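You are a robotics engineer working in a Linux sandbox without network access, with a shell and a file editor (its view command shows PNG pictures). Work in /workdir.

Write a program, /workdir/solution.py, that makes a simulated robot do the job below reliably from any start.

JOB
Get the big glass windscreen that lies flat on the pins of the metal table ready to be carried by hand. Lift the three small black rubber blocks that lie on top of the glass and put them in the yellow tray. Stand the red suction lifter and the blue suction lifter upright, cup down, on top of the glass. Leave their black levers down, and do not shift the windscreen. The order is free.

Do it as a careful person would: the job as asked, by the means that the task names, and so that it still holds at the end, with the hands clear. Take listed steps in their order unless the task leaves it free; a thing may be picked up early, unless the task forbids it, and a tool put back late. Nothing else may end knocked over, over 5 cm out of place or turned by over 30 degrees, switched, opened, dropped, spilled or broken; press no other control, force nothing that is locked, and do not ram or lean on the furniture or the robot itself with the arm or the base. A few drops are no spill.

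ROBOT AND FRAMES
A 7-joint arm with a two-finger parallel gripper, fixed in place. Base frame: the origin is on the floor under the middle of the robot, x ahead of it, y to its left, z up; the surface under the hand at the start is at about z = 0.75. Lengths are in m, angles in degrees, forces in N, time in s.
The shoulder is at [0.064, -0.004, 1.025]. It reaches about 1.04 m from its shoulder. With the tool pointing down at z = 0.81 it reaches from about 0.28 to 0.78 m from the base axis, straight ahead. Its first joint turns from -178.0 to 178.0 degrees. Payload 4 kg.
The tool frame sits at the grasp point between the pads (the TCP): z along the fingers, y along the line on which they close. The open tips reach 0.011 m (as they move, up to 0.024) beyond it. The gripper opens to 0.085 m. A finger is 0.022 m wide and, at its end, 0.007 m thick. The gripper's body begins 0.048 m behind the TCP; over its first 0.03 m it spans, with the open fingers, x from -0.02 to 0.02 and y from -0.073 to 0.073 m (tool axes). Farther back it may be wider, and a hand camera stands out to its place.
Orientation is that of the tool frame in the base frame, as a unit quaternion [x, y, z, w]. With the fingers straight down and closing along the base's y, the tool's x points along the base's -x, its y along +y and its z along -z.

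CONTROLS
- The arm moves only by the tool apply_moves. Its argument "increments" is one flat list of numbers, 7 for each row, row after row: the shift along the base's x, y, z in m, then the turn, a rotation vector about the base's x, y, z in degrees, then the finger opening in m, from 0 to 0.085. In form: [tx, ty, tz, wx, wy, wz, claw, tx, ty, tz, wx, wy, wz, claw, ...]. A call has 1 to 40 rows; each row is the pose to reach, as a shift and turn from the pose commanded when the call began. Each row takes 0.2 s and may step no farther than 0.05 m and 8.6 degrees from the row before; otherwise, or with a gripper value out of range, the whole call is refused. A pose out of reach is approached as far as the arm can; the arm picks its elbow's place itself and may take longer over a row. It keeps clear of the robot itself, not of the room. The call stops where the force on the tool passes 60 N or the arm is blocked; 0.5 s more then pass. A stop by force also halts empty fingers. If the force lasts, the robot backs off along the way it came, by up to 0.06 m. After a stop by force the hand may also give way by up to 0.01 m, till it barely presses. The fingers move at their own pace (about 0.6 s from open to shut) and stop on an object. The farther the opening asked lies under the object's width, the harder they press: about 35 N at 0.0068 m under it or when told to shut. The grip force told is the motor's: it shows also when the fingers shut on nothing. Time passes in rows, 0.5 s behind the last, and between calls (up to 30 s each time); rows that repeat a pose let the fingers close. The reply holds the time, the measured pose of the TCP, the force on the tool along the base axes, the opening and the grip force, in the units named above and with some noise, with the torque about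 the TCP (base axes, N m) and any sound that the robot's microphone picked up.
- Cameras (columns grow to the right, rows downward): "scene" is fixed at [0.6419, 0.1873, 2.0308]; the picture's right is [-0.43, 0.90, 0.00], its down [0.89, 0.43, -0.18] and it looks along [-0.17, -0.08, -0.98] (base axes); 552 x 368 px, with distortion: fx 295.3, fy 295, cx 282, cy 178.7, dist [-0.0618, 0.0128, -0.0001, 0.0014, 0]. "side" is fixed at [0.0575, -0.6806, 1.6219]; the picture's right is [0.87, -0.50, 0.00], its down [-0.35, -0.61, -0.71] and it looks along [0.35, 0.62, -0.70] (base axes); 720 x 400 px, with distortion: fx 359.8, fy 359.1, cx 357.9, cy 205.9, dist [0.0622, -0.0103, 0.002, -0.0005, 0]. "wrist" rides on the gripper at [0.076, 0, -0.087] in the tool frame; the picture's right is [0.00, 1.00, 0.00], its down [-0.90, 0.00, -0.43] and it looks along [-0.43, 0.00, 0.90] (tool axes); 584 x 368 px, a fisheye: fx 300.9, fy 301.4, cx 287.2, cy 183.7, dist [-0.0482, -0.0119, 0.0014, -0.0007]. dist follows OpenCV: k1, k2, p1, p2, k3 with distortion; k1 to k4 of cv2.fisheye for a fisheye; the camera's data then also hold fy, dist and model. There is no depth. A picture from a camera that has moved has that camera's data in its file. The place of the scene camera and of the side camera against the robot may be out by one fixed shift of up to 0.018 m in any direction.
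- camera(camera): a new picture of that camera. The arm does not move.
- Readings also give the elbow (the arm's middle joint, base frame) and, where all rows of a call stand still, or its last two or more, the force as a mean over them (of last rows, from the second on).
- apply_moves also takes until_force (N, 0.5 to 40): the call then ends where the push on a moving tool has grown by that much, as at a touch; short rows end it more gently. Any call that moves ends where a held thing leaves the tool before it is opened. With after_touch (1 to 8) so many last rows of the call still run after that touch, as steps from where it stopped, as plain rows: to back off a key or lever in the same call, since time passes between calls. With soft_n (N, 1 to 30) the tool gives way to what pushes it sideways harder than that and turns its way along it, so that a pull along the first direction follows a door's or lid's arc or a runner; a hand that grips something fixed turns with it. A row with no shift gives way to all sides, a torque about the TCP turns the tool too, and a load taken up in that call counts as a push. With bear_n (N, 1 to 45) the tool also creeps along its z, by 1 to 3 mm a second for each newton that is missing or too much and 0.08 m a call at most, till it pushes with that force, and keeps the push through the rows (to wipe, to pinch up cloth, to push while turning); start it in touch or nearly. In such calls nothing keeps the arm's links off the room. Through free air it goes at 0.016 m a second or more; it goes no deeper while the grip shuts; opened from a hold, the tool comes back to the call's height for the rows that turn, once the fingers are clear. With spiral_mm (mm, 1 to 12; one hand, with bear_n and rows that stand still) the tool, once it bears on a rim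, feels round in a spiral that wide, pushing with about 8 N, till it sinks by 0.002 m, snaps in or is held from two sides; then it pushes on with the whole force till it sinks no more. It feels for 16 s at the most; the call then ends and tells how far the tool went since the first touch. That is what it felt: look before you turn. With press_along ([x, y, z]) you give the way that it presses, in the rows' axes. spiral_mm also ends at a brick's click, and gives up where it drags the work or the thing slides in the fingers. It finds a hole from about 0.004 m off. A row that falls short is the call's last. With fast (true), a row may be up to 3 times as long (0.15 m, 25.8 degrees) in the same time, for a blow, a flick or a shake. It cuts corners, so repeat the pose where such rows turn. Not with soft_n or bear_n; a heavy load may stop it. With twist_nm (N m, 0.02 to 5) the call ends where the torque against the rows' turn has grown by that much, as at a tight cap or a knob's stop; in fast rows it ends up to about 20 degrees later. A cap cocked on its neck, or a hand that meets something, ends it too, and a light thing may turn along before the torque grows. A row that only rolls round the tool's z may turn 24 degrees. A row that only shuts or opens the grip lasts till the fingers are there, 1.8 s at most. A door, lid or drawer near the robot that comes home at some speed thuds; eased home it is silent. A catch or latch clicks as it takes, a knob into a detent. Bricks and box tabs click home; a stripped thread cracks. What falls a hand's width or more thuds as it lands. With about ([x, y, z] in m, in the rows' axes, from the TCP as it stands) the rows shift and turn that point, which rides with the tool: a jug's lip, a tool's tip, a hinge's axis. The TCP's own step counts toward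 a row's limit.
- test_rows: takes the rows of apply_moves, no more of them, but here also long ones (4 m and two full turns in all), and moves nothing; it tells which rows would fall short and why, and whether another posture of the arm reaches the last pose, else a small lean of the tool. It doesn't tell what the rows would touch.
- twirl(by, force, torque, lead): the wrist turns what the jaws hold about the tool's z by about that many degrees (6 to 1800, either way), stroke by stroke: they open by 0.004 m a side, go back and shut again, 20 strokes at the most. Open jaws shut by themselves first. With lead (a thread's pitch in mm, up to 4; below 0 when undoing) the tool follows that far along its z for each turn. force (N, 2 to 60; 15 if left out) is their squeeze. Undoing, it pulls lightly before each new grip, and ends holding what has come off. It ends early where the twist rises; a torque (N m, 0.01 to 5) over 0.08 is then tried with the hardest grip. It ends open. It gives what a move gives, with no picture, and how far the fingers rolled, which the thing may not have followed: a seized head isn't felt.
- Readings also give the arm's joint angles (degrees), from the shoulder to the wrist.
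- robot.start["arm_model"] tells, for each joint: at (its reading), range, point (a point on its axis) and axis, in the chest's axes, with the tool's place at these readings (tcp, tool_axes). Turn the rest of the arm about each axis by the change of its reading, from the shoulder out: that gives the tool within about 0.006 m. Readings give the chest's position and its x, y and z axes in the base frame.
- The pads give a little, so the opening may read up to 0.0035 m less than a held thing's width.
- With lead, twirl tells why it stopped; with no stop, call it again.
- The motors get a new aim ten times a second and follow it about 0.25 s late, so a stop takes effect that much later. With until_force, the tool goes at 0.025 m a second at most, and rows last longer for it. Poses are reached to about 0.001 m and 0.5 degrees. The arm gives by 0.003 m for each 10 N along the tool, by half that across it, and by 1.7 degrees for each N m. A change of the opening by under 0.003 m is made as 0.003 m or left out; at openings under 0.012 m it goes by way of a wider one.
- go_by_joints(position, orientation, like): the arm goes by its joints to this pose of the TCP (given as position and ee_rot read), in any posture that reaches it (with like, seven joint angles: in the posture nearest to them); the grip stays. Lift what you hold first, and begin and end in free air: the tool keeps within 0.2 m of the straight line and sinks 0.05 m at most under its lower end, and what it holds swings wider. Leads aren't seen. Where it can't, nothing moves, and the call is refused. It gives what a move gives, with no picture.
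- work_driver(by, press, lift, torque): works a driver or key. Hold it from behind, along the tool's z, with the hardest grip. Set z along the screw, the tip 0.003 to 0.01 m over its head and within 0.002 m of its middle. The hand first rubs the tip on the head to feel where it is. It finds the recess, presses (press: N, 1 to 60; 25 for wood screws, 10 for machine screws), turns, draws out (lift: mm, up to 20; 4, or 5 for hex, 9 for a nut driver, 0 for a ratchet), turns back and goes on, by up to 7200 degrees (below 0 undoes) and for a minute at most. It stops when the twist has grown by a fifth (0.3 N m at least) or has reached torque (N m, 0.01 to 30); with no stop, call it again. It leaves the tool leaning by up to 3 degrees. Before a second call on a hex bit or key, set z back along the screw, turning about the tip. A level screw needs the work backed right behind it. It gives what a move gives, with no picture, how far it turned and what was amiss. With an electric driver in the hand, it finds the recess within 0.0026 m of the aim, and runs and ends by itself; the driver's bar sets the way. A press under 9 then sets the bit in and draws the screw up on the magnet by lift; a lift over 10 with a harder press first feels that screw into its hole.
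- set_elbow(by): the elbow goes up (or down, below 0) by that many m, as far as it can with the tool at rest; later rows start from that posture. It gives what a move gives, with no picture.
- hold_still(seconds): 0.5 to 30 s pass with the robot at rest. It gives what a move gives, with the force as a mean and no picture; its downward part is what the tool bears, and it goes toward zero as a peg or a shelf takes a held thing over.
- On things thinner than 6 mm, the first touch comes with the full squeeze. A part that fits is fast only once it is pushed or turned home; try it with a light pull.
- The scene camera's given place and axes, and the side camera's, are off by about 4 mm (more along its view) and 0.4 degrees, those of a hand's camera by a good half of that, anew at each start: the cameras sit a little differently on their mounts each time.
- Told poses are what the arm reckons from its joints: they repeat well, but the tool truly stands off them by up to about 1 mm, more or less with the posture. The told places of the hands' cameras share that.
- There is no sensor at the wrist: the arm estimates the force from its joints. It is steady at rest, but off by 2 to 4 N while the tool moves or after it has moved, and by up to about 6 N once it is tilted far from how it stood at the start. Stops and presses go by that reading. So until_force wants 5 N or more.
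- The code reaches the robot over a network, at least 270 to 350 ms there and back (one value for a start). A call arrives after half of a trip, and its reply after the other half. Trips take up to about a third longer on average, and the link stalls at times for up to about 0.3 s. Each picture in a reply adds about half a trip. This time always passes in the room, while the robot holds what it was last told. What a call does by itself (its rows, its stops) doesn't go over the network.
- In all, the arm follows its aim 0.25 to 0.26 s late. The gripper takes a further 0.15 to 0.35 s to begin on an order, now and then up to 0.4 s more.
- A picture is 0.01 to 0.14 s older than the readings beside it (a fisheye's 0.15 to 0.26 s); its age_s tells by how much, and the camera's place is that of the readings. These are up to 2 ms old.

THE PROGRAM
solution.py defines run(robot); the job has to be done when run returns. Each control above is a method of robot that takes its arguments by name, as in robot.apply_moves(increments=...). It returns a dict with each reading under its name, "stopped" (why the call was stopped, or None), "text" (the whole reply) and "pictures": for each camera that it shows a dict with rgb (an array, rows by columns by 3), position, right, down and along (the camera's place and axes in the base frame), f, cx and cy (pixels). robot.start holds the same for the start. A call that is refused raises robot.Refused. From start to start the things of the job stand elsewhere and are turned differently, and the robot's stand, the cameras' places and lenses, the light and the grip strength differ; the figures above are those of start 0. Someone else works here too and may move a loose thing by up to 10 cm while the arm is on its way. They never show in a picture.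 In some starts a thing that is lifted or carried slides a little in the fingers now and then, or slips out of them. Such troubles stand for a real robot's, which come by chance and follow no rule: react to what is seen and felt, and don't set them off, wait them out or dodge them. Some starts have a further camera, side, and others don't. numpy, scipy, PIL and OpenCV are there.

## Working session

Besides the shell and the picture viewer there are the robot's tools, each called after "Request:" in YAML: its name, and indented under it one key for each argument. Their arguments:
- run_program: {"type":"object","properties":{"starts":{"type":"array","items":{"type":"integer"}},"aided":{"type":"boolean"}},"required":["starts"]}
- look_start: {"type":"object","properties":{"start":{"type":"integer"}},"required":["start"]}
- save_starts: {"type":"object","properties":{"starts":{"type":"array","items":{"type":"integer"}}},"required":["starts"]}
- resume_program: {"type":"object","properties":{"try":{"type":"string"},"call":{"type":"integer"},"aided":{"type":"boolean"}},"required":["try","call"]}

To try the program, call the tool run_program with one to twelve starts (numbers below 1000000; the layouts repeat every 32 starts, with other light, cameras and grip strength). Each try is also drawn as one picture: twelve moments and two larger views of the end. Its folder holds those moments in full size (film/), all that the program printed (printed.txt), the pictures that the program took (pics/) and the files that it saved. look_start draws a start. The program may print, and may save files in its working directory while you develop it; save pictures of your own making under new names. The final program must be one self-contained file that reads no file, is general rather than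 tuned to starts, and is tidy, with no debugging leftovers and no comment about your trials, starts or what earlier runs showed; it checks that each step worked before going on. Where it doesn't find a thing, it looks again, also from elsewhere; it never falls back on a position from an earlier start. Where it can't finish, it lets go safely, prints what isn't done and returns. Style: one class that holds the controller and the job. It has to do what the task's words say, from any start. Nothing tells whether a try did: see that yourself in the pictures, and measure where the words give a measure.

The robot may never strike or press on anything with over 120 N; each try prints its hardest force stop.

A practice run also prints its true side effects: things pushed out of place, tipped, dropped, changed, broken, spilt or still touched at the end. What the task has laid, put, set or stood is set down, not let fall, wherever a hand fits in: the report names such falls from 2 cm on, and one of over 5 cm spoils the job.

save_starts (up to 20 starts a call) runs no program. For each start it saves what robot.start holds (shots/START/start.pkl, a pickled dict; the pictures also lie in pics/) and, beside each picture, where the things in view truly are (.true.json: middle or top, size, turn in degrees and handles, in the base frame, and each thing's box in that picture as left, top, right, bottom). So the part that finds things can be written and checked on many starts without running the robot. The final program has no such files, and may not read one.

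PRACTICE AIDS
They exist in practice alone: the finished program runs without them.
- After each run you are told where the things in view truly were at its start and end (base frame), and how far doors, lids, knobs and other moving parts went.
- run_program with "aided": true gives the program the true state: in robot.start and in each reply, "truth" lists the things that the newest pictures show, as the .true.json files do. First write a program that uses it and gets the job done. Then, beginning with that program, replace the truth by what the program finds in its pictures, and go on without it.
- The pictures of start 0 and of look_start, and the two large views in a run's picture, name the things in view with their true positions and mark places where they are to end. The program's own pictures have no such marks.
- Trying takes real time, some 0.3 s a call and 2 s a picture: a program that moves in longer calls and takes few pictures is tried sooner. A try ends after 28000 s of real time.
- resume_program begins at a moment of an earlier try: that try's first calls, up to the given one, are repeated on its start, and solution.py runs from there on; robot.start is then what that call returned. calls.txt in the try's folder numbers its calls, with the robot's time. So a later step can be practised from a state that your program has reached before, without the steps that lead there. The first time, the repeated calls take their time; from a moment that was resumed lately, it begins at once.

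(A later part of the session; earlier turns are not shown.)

Request:
run_program:
  starts: [0,1]
  aided: true

```text
start 0: the program ran to its end; ended at 219 s after 86 calls; force stops 0; side effects: none; picture: runs/004_start0/film.png
truly, at the start (base frame, m): spacer block middle [0.63, 0.02, 0.982], turned 180.0 degrees; kit tray top [0.289, -0.128, 0.754], turned 16.0 degrees; spacer block middle [0.65, 0.12, 0.982], turned 180.0 degrees; spacer block middle [0.61, -0.1, 0.979], turned 180.0 degrees; suction lifter middle [0.429, 0.42, 0.798], turned -69.0 degrees; black-edged windscreen middle [0.977, 0.056, 0.937], turned 180.0 degrees; suction lifter middle [0.321, -0.39, 0.798], turned 0.0 degrees; near stop roller middle [0.494, 0.16, 0.901], turned to 0.0 degrees (shut 0.0, open 360.0); red lifter lever middle [0.404, 0.41, 0.787], turned to -0.0 degrees (shut 0.0, open 52.0)
truly, at the end (base frame, m): spacer block middle [0.317, -0.12, 0.76], turned -74.0 degrees; kit tray top [0.289, -0.128, 0.754], turned 16.0 degrees; spacer block middle [0.264, -0.136, 0.76], turned 16.0 degrees; spacer block middle [0.3, -0.163, 0.76], turned -90.0 degrees; suction lifter middle [0.776, 0.237, 1.021], turned -15.0 degrees; black-edged windscreen middle [0.977, 0.056, 0.937], turned 180.0 degrees; suction lifter middle [0.774, -0.124, 1.021], turned -1.0 degrees; kit tray middle [0.289, -0.128, 0.767], turned 16.0 degrees; far stop roller middle [0.494, -0.21, 0.901], turned to 0.0 degrees (shut 0.0, open 360.0); near stop roller middle [0.494, 0.16, 0.901], turned to 0.0 degrees (shut 0.0, open 360.0)
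truly, parts that move: near stop roller turns from 0 (shut) to 360 (open) degrees: 0 at the start, 0 to 0 on the way, 0 at the end; red lifter lever turns from 0 (shut) to 52 (open) degrees: -0 at the start, -0 to -0 on the way, -0 at the end; far stop roller turns from 0 (shut) to 360 (open) degrees: 0 at the start, 0 to 0 on the way, 0 at the end; blue lifter lever turns from 0 (shut) to 52 (open) degrees: -0 at the start, -0 to -0 on the way, -0 at the end
8, 112.7, -53.0, 38.4, 115.4] {} {}
[195]   at [0.3219, -0.3896, 0.8645] F [0.5, -0.3, -0.9] o 0.0216 34.7 q [-62.3, 30.3, 13.0, 111.2, -48.8, 42.2, 110.1] {} {}
[195]      truth in hand suction lifter [-0.0159  0.0005  0.0318] 0 [0.78, 0.877]
[195] choice -0.0 [-56.08   0.47   0.86  55.14   0.09 -25.07] [-10.18   0.73   1.06   9.05   2.88 -25.02] [-0.2   -0.184  1.057]
[200]   at [0.4881, -0.3595, 1.1135] F [0.6, -0.6, -1.2] o 0.0216 34.5 q [-41.0, 21.6, 15.3, 72.9, -27.2, 73.1, 58.9] {} {}
[200]      truth in hand suction lifter [-0.016   0.0009  0.0317] 1 [1.028, 1.127]
[205]   at [0.7735, -0.1288, 1.0873] F [0.4, 0.3, -0.5] o 0.0216 34.7 q [-8.3, 43.2, 16.3, 40.9, -22.0, 74.2, 18.4] {} {}
[205]      truth in hand suction lifter [-0.0179 -0.0004  0.0373] 5 [0.991, 1.1]
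[207]   at [0.7736, -0.1277, 1.0644] F [-1.2, 1.2, 0.6] o 0.0216 35.5 q [-7.6, 42.8, 16.1, 45.9, -21.5, 69.7, 19.3] {'until_force': 7.0} {'stopped': "stopped in row 9: the force on the tool changed by as much as was asked; the commanded pose now lies on the row's line, as far along as the tool got", 'stopped in row 9': "the force on the tool changed by as much as was asked; the commanded pose now lies on the row's line, as far along as the tool got"}
[207]      truth in hand suction lifter [-0.0181 -0.0006  0.0373] 4 [0.969, 1.077]
[207] touch at 0.0074
[209]   at [0.7737, -0.1284, 1.0642] F [0.37, 0.51, 1.42] o 0.0456 0.1 q [-7.8, 42.9, 15.8, 45.7, -21.6, 69.8, 19.9] {} {}
[212]   at [0.7482, -0.1312, 1.1183] F [1.6, 0.0, 1.6] o 0.0456 0.0 q [-8.7, 39.1, 15.9, 42.9, -20.8, 76.3, 19.1] {} {}
[213]   at [0.7062, -0.1297, 1.1647] F [1.6, 0.7, 1.5] o 0.0456 0.0 q [-9.6, 37.9, 15.7, 34.1, -18.1, 90.1, 22.5] {} {}
[213] tray [([0.288, -0.096, 0.75], 0.956, 0.22)]
[213] red [([0.789, 0.463, 0.75], 0.603, 1.0), ([0.776, 0.233, 0.973], 0.883, 0.65)]
[213] blue [([0.755, -0.115, 0.75], 0.532, 1.0), ([0.774, -0.121, 0.973], 0.975, 1.0)]
[218]   at [0.2595, -0.1183, 1.009] F [1.2, -1.7, 1.8] o 0.0456 0.0 q [-16.8, -15.4, 17.2, 126.9, -1.7, 59.7, 37.3] {} {}
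[218] tray [([0.289, -0.127, 0.75], 0.967, 1.0)]
[218] red []
[218] blue []
[218] block tray [ 0.3005 -0.1621  0.754 ] 0.991 1.0 (0.035, 0.018, 0.012) 1.07 33.25824
[218] block tray [ 0.3175 -0.1189  0.754 ] 0.993 1.0 (0.035, 0.018, 0.012) 1.04 34.14165
[218] block tray [ 0.2637 -0.1348  0.754 ] 0.984 1.0 (0.035, 0.018, 0.012) 1.05 31.870888
[218] block tray [ 0.2173 -0.2164  0.754 ] 0.788 0.99 (0.035, 0.012, 0.018) 1.03 83.38502
[218] in tray 3

start 1: the program ran to its end; ended at 200 s after 79 calls; force stops 0; side effects: none; picture: runs/004_start1/film.png
truly, at the start (base frame, m): spacer block middle [0.68, 0.07, 0.982], turned 180.0 degrees; kit tray top [0.344, -0.163, 0.754], turned -79.0 degrees; spacer block middle [0.7, 0.17, 0.982], turned 180.0 degrees; spacer block middle [0.66, -0.051, 0.979], turned 180.0 degrees; suction lifter middle [0.307, 0.288, 0.798], turned 159.0 degrees; black-edged windscreen middle [1.027, 0.106, 0.937], turned 180.0 degrees; suction lifter middle [0.425, -0.415, 0.798], turned 161.0 degrees; far stop roller middle [0.544, -0.16, 0.901], turned to 0.0 degrees (shut 0.0, open 360.0); kit tray middle [0.344, -0.163, 0.767], turned -79.0 degrees; near stop roller middle [0.544, 0.21, 0.901], turned to 0.0 degrees (shut 0.0, open 360.0)
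truly, at the end (base frame, m): spacer block middle [0.353, -0.193, 0.76], turned -79.0 degrees; kit tray top [0.344, -0.163, 0.754], turned -79.0 degrees; spacer block middle [0.342, -0.139, 0.76], turned -94.0 degrees; spacer block middle [0.66, -0.051, 0.979], turned 180.0 degrees; suction lifter middle [0.788, 0.246, 1.023], turned -165.0 degrees; black-edged windscreen middle [1.027, 0.106, 0.937], turned 180.0 degrees; suction lifter middle [0.827, -0.078, 1.021], turned 165.0 degrees; far stop roller middle [0.544, -0.16, 0.901], turned to 0.0 degrees (shut 0.0, open 360.0); kit tray middle [0.344, -0.163, 0.767], turned -79.0 degrees; near stop roller middle [0.544, 0.21, 0.901], turned to 0.0 degrees (shut 0.0, open 360.0)
truly, parts that move: far stop roller turns from 0 (shut) to 360 (open) degrees: 0 at the start, 0 to 0 on the way, 0 at the end; near stop roller turns from 0 (shut) to 360 (open) degrees: 0 at the start, 0 to 0 on the way, 0 at the end; blue lifter lever turns from 0 (shut) to 52 (open) degrees: -0 at the start, -0 to -0 on the way, -0 at the end; red lifter lever turns from 0 (shut) to 52 (open) degrees: -0 at the start, -0 to -0 on the way, -0 at the end
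346] F [-1.2, -0.7, -0.7] o 0.0524 0.1 q [-86.7, 36.0, -22.2, 116.5, -45.2, 17.4, 82.1] {'until_force': 9.0} {}
[173]   at [0.3398, -0.4004, 0.8352] F [-0.12, 1.72, 0.49] o 0.0211 32.6 q [-86.6, 35.9, -22.0, 116.3, -44.9, 17.9, 82.0] {} {}
[175]   at [0.3395, -0.4006, 0.8653] F [-1.2, -0.2, -5.2] o 0.0211 32.7 q [-84.4, 31.2, -18.6, 115.2, -42.4, 23.3, 77.6] {} {}
[175]      truth in hand suction lifter [-0.0209  0.0055  0.0294] 0 [0.78, 0.878]
[175] choice -0.0 [-55.09   0.49   0.87  25.32   8.78 -28.97] [ -5.87   0.77   1.06 -11.92  11.64 -28.09] [-0.199 -0.184  1.058]
[180]   at [0.5435, -0.3529, 1.1147] F [0.2, -0.5, -2.8] o 0.0211 32.8 q [-52.4, 22.2, -10.2, 74.3, -16.2, 59.9, 23.4] {} {}
[180]      truth in hand suction lifter [-0.0207  0.0066  0.0298] 1 [1.029, 1.128]
[185]   at [0.8303, -0.079, 1.0882] F [-2.0, -1.0, -3.2] o 0.0211 32.7 q [-10.0, 48.1, -4.8, 32.9, -3.0, 69.7, -9.6] {} {}
[185]      truth in hand suction lifter [-0.0201  0.0059  0.0298] 3 [1.0, 1.104]
[188]   at [0.8304, -0.0791, 1.0571] F [-0.4, -0.2, -2.0] o 0.0211 32.4 q [-10.3, 47.0, -5.0, 40.9, -3.1, 62.4, -9.0] {'until_force': 7.0} {'stopped': "stopped in row 11: the force on the tool changed by as much as was asked; the commanded pose now lies on the row's line, as far along as the tool got", 'stopped in row 11': "the force on the tool changed by as much as was asked; the commanded pose now lies on the row's line, as far along as the tool got"}
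[188]      truth in hand suction lifter [-0.0201  0.0067  0.0295] 2 [0.969, 1.072]
[188] touch at -0.0008
[190]   at [0.8304, -0.0791, 1.0571] F [-0.89, -0.61, -0.82] o 0.0462 0.2 q [-10.3, 47.0, -5.0, 40.9, -3.1, 62.4, -9.0] {} {}
[193]   at [0.7997, -0.0823, 1.1095] F [-0.5, 0.4, -1.8] o 0.0462 0.0 q [-11.2, 41.8, -5.2, 41.6, -3.4, 67.1, -8.9] {} {}
[194]   at [0.7237, -0.0715, 1.1457] F [0.0, -1.6, -0.7] o 0.0462 0.1 q [-9.4, 27.1, -3.3, 61.2, -1.0, 60.1, -13.5] {} {}
[194] tray []
[194] red [([0.862, 0.48, 0.75], 0.524, 1.0), ([0.788, 0.246, 0.974], 0.953, 0.88)]
[194] blue [([0.882, -0.048, 0.75], 0.548, 1.0), ([0.829, -0.075, 0.973], 0.959, 1.0)]
[200]   at [0.3193, -0.154, 1.0099] F [0.8, -0.1, -0.1] o 0.0462 0.0 q [-32.7, -5.1, 1.9, 119.4, -4.2, 56.3, 22.2] {} {}
[200] tray [([0.347, -0.165, 0.75], 0.98, 1.0)]
[200] red []
[200] blue []
[200] block tray [ 0.3445 -0.1401  0.754 ] 0.985 1.0 (0.035, 0.018, 0.012) 1.06 41.693092
[200] block tray [ 0.3553 -0.1944  0.754 ] 0.99 1.0 (0.035, 0.018, 0.012) 1.04 41.89501
[200] in tray 2
```

```bash
cd /workdir; grep -vE "^\[[0-9]+\] (tray|red|blue) " runs/004_start1/printed.txt | sed -e "s/'stopped in row.*//" | cut -c1-230 | head -120
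```

```text
[9]   at [0.4581, -0.2487, 1.1997] F [-1.4, 0.0, -0.4] o 0.0853 0.0 q [-30.9, 7.1, 1.6, 74.1, -0.5, 78.7, 0.6] joints {}
[12]   at [0.5304, 0.0007, 1.1999] F [-1.0, -0.5, -1.0] o 0.0853 0.1 q [-2.2, 7.3, -2.6, 73.8, 0.6, 78.7, -0.3] joints {}
[16]   at [0.4583, 0.249, 1.2001] F [-0.4, -0.6, -1.0] o 0.0853 0.1 q [27.7, 7.4, -5.0, 73.8, 1.0, 78.7, -0.7] joints {}
[16] glass [1.029 0.105 0.   ] 0.6262017096672858
[22]   at [0.6357, 0.0263, 1.1481] F [-1.7, 0.0, -1.2] o 0.0853 0.0 q [-0.9, 25.0, 6.2, 59.0, -16.0, 81.2, 42.4] {} {}
[22] block glass [0.6819 0.0705 0.9768] 0.966 1.0 (0.035, 0.018, 0.012) 0.98 57.584846
[22] block glass [ 0.6622 -0.0487  0.9739] 0.967 1.0 (0.035, 0.018, 0.012) 1.09 53.513523
[22] block glass [0.7022 0.1714 0.9764] 0.962 1.0 (0.035, 0.018, 0.012) 1.09 44.93952
[22] choice -0.26 [ 6.46  0.62  1.03 -7.49  0.52 -4.99] [ -32.8     0.35    0.78 -121.59    0.     -5.  ] [-0.678 -0.293  0.779]
[25]   at [0.6719, 0.0697, 1.0917] F [-0.5, 0.1, 0.4] o 0.0459 0.0 q [11.3, 42.0, 15.4, 37.0, -10.9, 97.0, -2.9] {} {}
[25] block glass [0.6812 0.0697 0.9768] 0.984 1.0 (0.035, 0.018, 0.012) 1.08 41.715485
[25] block glass [0.7014 0.1677 0.9765] 0.974 1.0 (0.035, 0.012, 0.018) 1.09 45.23371
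[25] block glass [ 0.6625 -0.0478  0.974 ] 0.959 1.0 (0.035, 0.012, 0.018) 1.08 42.885376
[25] choice -0.04 [ 6.39  0.62  1.03 -6.64  0.53 -5.  ] [ -32.8     0.35    0.78 -121.59    0.     -5.  ] [-0.678 -0.293  0.779]
[28]   at [0.6774, 0.0699, 1.024] F [-0.4, 0.6, -0.6] o 0.0462 0.0 q [12.2, 42.0, 14.8, 49.6, -10.4, 84.6, -1.3] {} {}
[30]   at [0.6794, 0.0691, 1.0021] F [-1.4, -0.4, 0.0] o 0.0459 0.1 q [12.5, 42.2, 14.6, 53.2, -10.2, 80.4, -0.8] {'until_force': 9.0} {}
[32]   at [0.6794, 0.0691, 1.0023] F [-1.35, -0.42, 0.09] o 0.0163 32.8 q [12.5, 42.1, 14.6, 53.2, -10.2, 80.4, -0.8] {} {}
[34]   at [0.6789, 0.0692, 1.0323] F [-0.5, -0.3, -1.6] o 0.0163 32.4 q [12.0, 41.8, 14.6, 48.3, -10.1, 85.6, -1.3] {} {}
[34]      truth in hand spacer block [-0.0008  0.0014  0.0213] 1 [1.005, 1.017]
[38]   at [0.5005, -0.1099, 1.0589] F [0.8, 1.0, -0.5] o 0.0163 32.9 q [-2.0, 14.8, 18.3, 88.0, -8.0, 70.9, 21.8] {} {}
[38]      truth in hand spacer block [-0.0014  0.0002  0.0219] 3 [1.03, 1.044]
[42]   at [0.3164, -0.1607, 1.0105] F [-1.0, 0.8, -0.2] o 0.0163 32.8 q [-11.7, -5.1, 25.1, 118.9, -4.7, 57.6, 39.5] {} {}
[42]      truth in hand spacer block [-0.0016  0.0003  0.0236] 6 [0.98, 0.995]
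[42] choice 0.0 [-3.208e+01  3.000e-01  1.010e+00  3.243e+01 -3.000e-02 -1.021e+01] [-3.3400e+01  3.5000e-01  7.8000e-01  1.3414e+02 -6.0000e-02 -5.1600e+00] [-0.676 -0.298  0.779]
[47]   at [0.3539, -0.1929, 0.8093] F [0.1, -0.5, 1.1] o 0.0163 32.7 q [-28.4, 30.2, 11.2, 119.8, -15.8, 35.2, 152.5] {} {}
[47]      truth in hand spacer block [-0.001  -0.0008  0.0233] 1 [0.78, 0.792]
[47]      truth in hand kit tray [ 0.0274 -0.0042  0.0449] 0 [0.75, 0.785]
[50]   at [0.3537, -0.1941, 0.7831] F [-0.5, 0.2, 0.8] o 0.0163 32.9 q [-30.0, 33.8, 9.2, 120.7, -17.0, 30.6, 153.8] {'until_force': 7.0} {'stopped': "stopped in row 9: the force on the tool changed by as much as was asked; the co
[50]      truth in hand spacer block [-0.0008 -0.0005  0.0231] 1 [0.754, 0.766]
[50]      truth in hand kit tray [ 0.0308 -0.0037  0.0189] 0 [0.75, 0.785]
[50] touch at 0.0036
[52]   at [0.3538, -0.1941, 0.7831] F [-0.36, 0.28, -0.59] o 0.0303 0.0 q [-30.0, 33.8, 9.2, 120.7, -17.0, 30.6, 153.8] {} {}
[54]   at [0.3544, -0.1987, 0.8426] F [-0.9, -0.5, -2.5] o 0.0303 0.1 q [-28.6, 26.2, 11.6, 117.4, -12.8, 41.4, 150.1] {} {}
[59]   at [0.647, 0.0137, 1.1482] F [-0.37, -0.64, -0.42] o 0.0303 0.1 q [-1.1, 30.7, 14.7, 50.2, -25.7, 90.6, 61.6] {} {}
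[59] block glass [0.7016 0.1711 0.9764] 0.963 1.0 (0.035, 0.018, 0.012) 1.09 48.5617
[59] choice -0.4 [ 15.05   0.66   1.03 -15.92  -0.99 -10.02] [ -32.8     0.35    0.78 -136.59   -0.    -10.  ] [-0.673 -0.296  0.78 ]
[63]   at [0.6821, 0.1735, 1.0907] F [-0.5, -0.8, -1.0] o 0.0462 0.0 q [26.4, 44.1, 29.6, 35.5, -17.7, 93.8, -9.6] {} {}
[63] block glass [0.7014 0.1698 0.9765] 0.954 1.0 (0.035, 0.018, 0.012) 1.3 41.30441
[63] block glass [ 0.662  -0.0493  0.9739] 0.938 1.0 (0.035, 0.018, 0.012) 0.99 33.89609
[63] choice -0.16 [ 14.94   0.66   1.03 -15.01  -0.97 -10.  ] [ -32.8     0.35    0.78 -136.59   -0.    -10.  ] [-0.673 -0.296  0.78 ]
[66]   at [0.6937, 0.1704, 1.0243] F [-0.9, 0.2, 0.1] o 0.0462 0.1 q [27.1, 45.0, 28.4, 46.5, -17.7, 82.4, -7.2] {} {}
[68]   at [0.6973, 0.1701, 1.0027] F [-0.6, -0.3, 0.0] o 0.0462 0.1 q [28.1, 45.8, 30.0, 49.5, -19.0, 79.0, -6.0] {'until_force': 9.0} {}
[70]   at [0.6973, 0.1701, 1.0028] F [-0.36, -0.51, -0.17] o 0.0167 33.1 q [28.1, 45.8, 30.0, 49.5, -19.0, 79.0, -6.0] {} {}
[72]   at [0.6972, 0.17, 1.0322] F [-0.6, 0.0, -2.5] o 0.0167 32.9 q [27.1, 45.5, 29.9, 44.3, -18.7, 84.1, -6.7] {} {}
[72]      truth in hand spacer block [-0.0008  0.0006  0.0204] 1 [1.005, 1.018]
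[76]   at [0.5202, -0.0869, 1.0609] F [0.8, -0.1, 0.4] o 0.0167 32.2 q [12.9, 15.7, 33.1, 88.3, -12.0, 68.9, 22.0] {} {}
[76]      truth in hand spacer block [-0.0019  0.0009  0.0209] 1 [1.034, 1.046]
[80]   at [0.3193, -0.1638, 1.0096] F [-0.8, -0.1, -1.5] o 0.0167 32.7 q [2.9, -5.1, 39.1, 118.5, -3.4, 57.7, 38.1] {} {}
[80]      truth in hand spacer block [-0.002   0.0003  0.0216] 1 [0.982, 0.995]
[80] block tray [ 0.3551 -0.195   0.754 ] 0.988 1.0 (0.035, 0.018, 0.012) 1.06 42.885815
[80] choice -0.16 [-32.29   0.31   1.01  32.52   0.32  -9.87] [-2.6600e+01  3.2000e-01  7.8000e-01  1.1222e+02 -6.0000e-02 -1.0100e+01] [-0.687 -0.246  0.78 ]
[85]   at [0.3421, -0.1418, 0.8101] F [0.0, -1.2, -0.9] o 0.0163 32.7 q [-16.6, 29.6, 25.6, 125.8, -34.9, 38.7, 155.1] {} {}
[85]      truth in hand spacer block [-0.0585  0.0147  0.0402] 0 [0.754, 0.766]
[85]      truth in hand spacer block [-0.0011 -0.0004  0.0213] 0 [0.783, 0.795]
[85]      truth in hand kit tray [-0.0285  0.0034  0.0386] 0 [0.75, 0.785]
[88]   at [0.3423, -0.1409, 0.781] F [0.0, 0.2, 0.1] o 0.0163 32.8 q [-19.5, 33.6, 21.5, 127.1, -39.2, 33.1, 159.5] {'until_force': 7.0} {'stopped': "stopped in row 10: the force on the tool changed by as much as was asked; the co
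[88]      truth in hand spacer block [-0.0541  0.0143  0.0118] 0 [0.754, 0.766]
[88]      truth in hand spacer block [-0.0008 -0.0006  0.0212] 0 [0.754, 0.766]
[88]      truth in hand kit tray [-0.024   0.0032  0.01  ] 0 [0.75, 0.785]
[88] touch at 0.0007
[90]   at [0.3423, -0.1409, 0.781] F [0.1, 0.0, -1.13] o 0.0303 0.1 q [-19.5, 33.6, 21.5, 127.1, -39.1, 33.1, 159.5] {} {}
[92]   at [0.3416, -0.1513, 0.8402] F [0.8, 0.5, -2.4] o 0.0303 0.1 q [-16.1, 25.6, 27.3, 123.5, -29.1, 43.5, 150.8] {} {}
[97]   at [0.6476, 0.0143, 1.1474] F [-0.38, 0.88, -1.07] o 0.0303 0.1 q [6.7, 32.2, 31.9, 50.2, -35.2, 93.8, 66.3] {} {}
[102]   at [0.264, 0.2318, 1.0013] F [-0.2, -0.8, -1.6] o 0.0303 0.1 q [58.0, -10.8, 8.0, 128.5, 2.8, 42.0, -3.2] {} {}
[102] choice -0.88 [ 49.14   0.38   0.86 -69.81  -0.   -30.  ] [ 18.8    0.77   1.06  11.69  -1.88 -28.95] [-0.239  0.144  1.059]
[107]   at [0.2579, 0.308, 0.9299] F [0.1, -0.9, -0.9] o 0.0524 0.0 q [73.1, 20.6, -10.8, 114.6, 38.7, 59.8, -128.4] {} {}
[107] choice -0.61 [ 49.29   0.38   0.86 -69.47  -0.   -30.  ] [ 18.8    0.77   1.06  11.69  -1.88 -28.95] [-0.239  0.144  1.059]
[111]   at [0.2888, 0.2955, 0.8686] F [-0.8, -0.7, -0.4] o 0.0524 0.0 q [71.0, 27.0, -6.9, 120.2, 46.5, 48.1, -133.9] {} {}
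[113]   at [0.3076, 0.2879, 0.834] F [-0.1, -0.6, -0.2] o 0.0524 0.1 q [70.8, 31.4, -3.3, 122.7, 52.9, 41.5, -139.2] {'until_force': 9.0} {}
[115]   at [0.3077, 0.2883, 0.8341] F [0.05, 0.58, -0.09] o 0.0218 32.9 q [70.8, 31.5, -3.4, 122.6, 52.8, 41.6, -139.1] {} {}
[117]   at [0.3075, 0.2872, 0.8642] F [-1.2, -0.4, -4.3] o 0.0218 32.4 q [69.4, 27.2, -5.1, 121.3, 48.8, 45.6, -133.5] {} {}
[117]      truth in hand suction lifter [-0.0181  0.0004  0.0302] 0 [0.78, 0.877]
[117] choice -0.49 [ 49.22   0.38   0.86 -69.4    0.08 -30.26] [ 18.81   0.77   1.06  -3.24  -2.03 -29.68] [-0.239  0.144  1.058]
[122]   at [0.4563, 0.3222, 1.114] F [-2.2, -0.6, -3.4] o 0.0218 32.8 q [51.1, 16.0, -5.3, 82.9, 30.7, 70.6, -72.1] {} {}
[122]      truth in hand suction lifter [-0.0199  0.0011  0.0301] 1 [1.029, 1.128]
[126]   at [0.7896, 0.2488, 1.0891] F [-0.7, -0.6, -3.3] o 0.0218 33.3 q [17.0, 47.6, -11.8, 34.2, 14.7, 69.6, -8.5] {} {}
[126]      truth in hand suction lifter [-0.0207  0.0009  0.0298] 2 [1.002, 1.104]
[129]   at [0.7899, 0.2482, 1.059] F [-0.2, -0.5, -2.2] o 0.0218 33.0 q [16.5, 47.0, -11.4, 41.0, 14.9, 63.5, -9.6] {'until_force': 7.0} {'stopped': "stopped in row 11: the force on the tool changed by as much as was asked; the co
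[129]      truth in hand suction lifter [-0.0202  0.0014  0.03  ] 2 [0.972, 1.074]
[129] touch at 0.0005
[131]   at [0.7899, 0.2483, 1.0589] F [-0.15, -0.26, -1.29] o 0.0456 0.1 q [16.8, 47.0, -11.2, 40.8, 15.0, 63.7, -10.2] {} {}
[134]   at [0.7606, 0.242, 1.1114] F [0.0, 0.0, -1.5] o 0.0456 0.0 q [16.9, 41.8, -11.4, 41.3, 14.5, 68.4, -10.0] {} {}
[136]   at [0.6943, 0.2137, 1.1498] F [-0.3, 0.4, -0.3] o 0.0456 0.1 q [11.2, 29.6, -14.9, 56.3, 10.5, 65.2, -5.6] {} {}
[142]   at [0.3546, -0.4322, 1.0013] F [0.4, 0.5, -0.7] o 0.0456 0.0 q [-77.6, 29.0, -16.2, 81.3, -13.0, 66.1, 80.0] {} {}
[142] choice -0.36 [-48.41   0.56   0.86  27.27   8.87 -28.66] [ -5.88   0.77   1.06 -27.01  11.24 -27.18] [-0.199 -0.184  1.057]
[146]   at [0.3742, -0.4125, 0.9294] F [-0.9, -0.6, -2.6] o 0.0527 0.1 q [-79.3, 28.3, -15.5, 102.2, -30.3, 40.2, 66.8] {} {}
[146] choice -0.16 [-48.52   0.56   0.86  27.7    8.87 -28.66] [ -5.88   0.77   1.06 -27.01  11.24 -27.18] [-0.199 -0.184  1.057]
[150]   at [0.408, -0.4139, 0.8693] F [-1.0, 0.0, -0.2] o 0.0527 0.0 q [-76.3, 36.0, -17.4, 103.4, -32.3, 29.9, 69.3] {} {}
[153]   at [0.4286, -0.4166, 0.8338] F [-0.7, 0.8, -1.3] o 0.0527 0.0 q [-74.1, 41.1, -17.8, 102.0, -32.7, 25.8, 69.4] {'until_force': 9.0} {}
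[155]   at [0.4285, -0.4167, 0.8341] F [-0.67, 0.78, -1.22] o 0.0 25.0 q [-74.1, 41.1, -17.8, 102.1, -32.8, 25.8, 69.4] {} {}
[157]   at [0.4285, -0.4166, 0.8341] F [-0.7, 0.75, -1.22] o 0.0524 0.0 q [-74.1, 41.1, -17.8, 102.1, -32.8, 25.8, 69.4] {} {}
[160]   at [0.3725, -0.4126, 0.9298] F [-0.1, -0.7, -0.6] o 0.0524 0.0 q [-80.0, 28.2, -16.1, 102.7, -30.4, 39.6, 67.7] {} {}
[160] SETBACK the fingers missed the blue lifter
[161]   at [0.357, -0.3929, 1.0008] F [0.6, -1.2, -0.7] o 0.0524 0.1 q [-67.6, 17.6, -7.9, 98.0, -14.3, 50.1, 49.5] {} {}
[161] choice -0.34 [-55.05   0.49   0.86  24.37   8.87 -28.66] [ -5.88   0.77   1.06 -27.01  11.24 -27.18] [-0.199 -0.184  1.057]
[165]   at [0.2861, -0.3864, 0.9294] F [-0.6, -1.2, -0.5] o 0.0524 0.0 q [-89.4, 20.2, -14.9, 115.7, -37.1, 36.4, 74.3] {} {}
[165] choice -0.16 [-55.07   0.49   0.86  24.91   8.87 -28.66] [ -5.88   0.77   1.06 -27.01  11.24 -27.18] [-0.199 -0.184  1.057]
[168]   at [0.3202, -0.3957, 0.8683] F [-1.0, 0.3, 0.7] o 0.0524 0.2 q [-86.9, 30.0, -18.5, 116.6, -42.3, 24.7, 78.9] {} {}
[171]   at [0.3399, -0.4008, 0.8346] F [-1.2, -0.7, -0.7] o 0.0524 0.1 q [-86.7, 36.0, -22.2, 116.5, -45.2, 17.4, 82.1] {'until_force': 9.0} {}
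[173]   at [0.3398, -0.4004, 0.8352] F [-0.12, 1.72, 0.49] o 0.0211 32.6 q [-86.6, 35.9, -22.0, 116.3, -44.9, 17.9, 82.0] {} {}
[175]   at [0.3395, -0.4006, 0.8653] F [-1.2, -0.2, -5.2] o 0.0211 32.7 q [-84.4, 31.2, -18.6, 115.2, -42.4, 23.3, 77.6] {} {}
[175]      truth in hand suction lifter [-0.0209  0.0055  0.0294] 0 [0.78, 0.878]
[175] choice -0.0 [-55.09   0.49   0.87  25.32   8.78 -28.97] [ -5.87   0.77   1.06 -11.92  11.64 -28.09] [-0.199 -0.184  1.058]
[180]   at [0.5435, -0.3529, 1.1147] F [0.2, -0.5, -2.8] o 0.0211 32.8 q [-52.4, 22.2, -10.2, 74.3, -16.2, 59.9, 23.4] {} {}
[180]      truth in hand suction lifter [-0.0207  0.0066  0.0298] 1 [1.029, 1.128]
[185]   at [0.8303, -0.079, 1.0882] F [-2.0, -1.0, -3.2] o 0.0211 32.7 q [-10.0, 48.1, -4.8, 32.9, -3.0, 69.7, -9.6] {} {}
[185]      truth in hand suction lifter [-0.0201  0.0059  0.0298] 3 [1.0, 1.104]
[188]   at [0.8304, -0.0791, 1.0571] F [-0.4, -0.2, -2.0] o 0.0211 32.4 q [-10.3, 47.0, -5.0, 40.9, -3.1, 62.4, -9.0] {'until_force': 7.0} {'stopped': "stopped in row 11: the force on the tool changed by as much as was asked; the 
[188]      truth in hand suction lifter [-0.0201  0.0067  0.0295] 2 [0.969, 1.072]
[188] touch at -0.0008
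[190]   at [0.8304, -0.0791, 1.0571] F [-0.89, -0.61, -0.82] o 0.0462 0.2 q [-10.3, 47.0, -5.0, 40.9, -3.1, 62.4, -9.0] {} {}
[193]   at [0.7997, -0.0823, 1.1095] F [-0.5, 0.4, -1.8] o 0.0462 0.0 q [-11.2, 41.8, -5.2, 41.6, -3.4, 67.1, -8.9] {} {}
[194]   at [0.7237, -0.0715, 1.1457] F [0.0, -1.6, -0.7] o 0.0462 0.1 q [-9.4, 27.1, -3.3, 61.2, -1.0, 60.1, -13.5] {} {}
[200]   at [0.3193, -0.154, 1.0099] F [0.8, -0.1, -0.1] o 0.0462 0.0 q [-32.7, -5.1, 1.9, 119.4, -4.2, 56.3, 22.2] {} {}
[200] block tray [ 0.3445 -0.1401  0.754 ] 0.985 1.0 (0.035, 0.018, 0.012) 1.06 41.693092
[200] block tray [ 0.3553 -0.1944  0.754 ] 0.99 1.0 (0.035, 0.018, 0.012) 1.04 41.89501
[200] in tray 2
```

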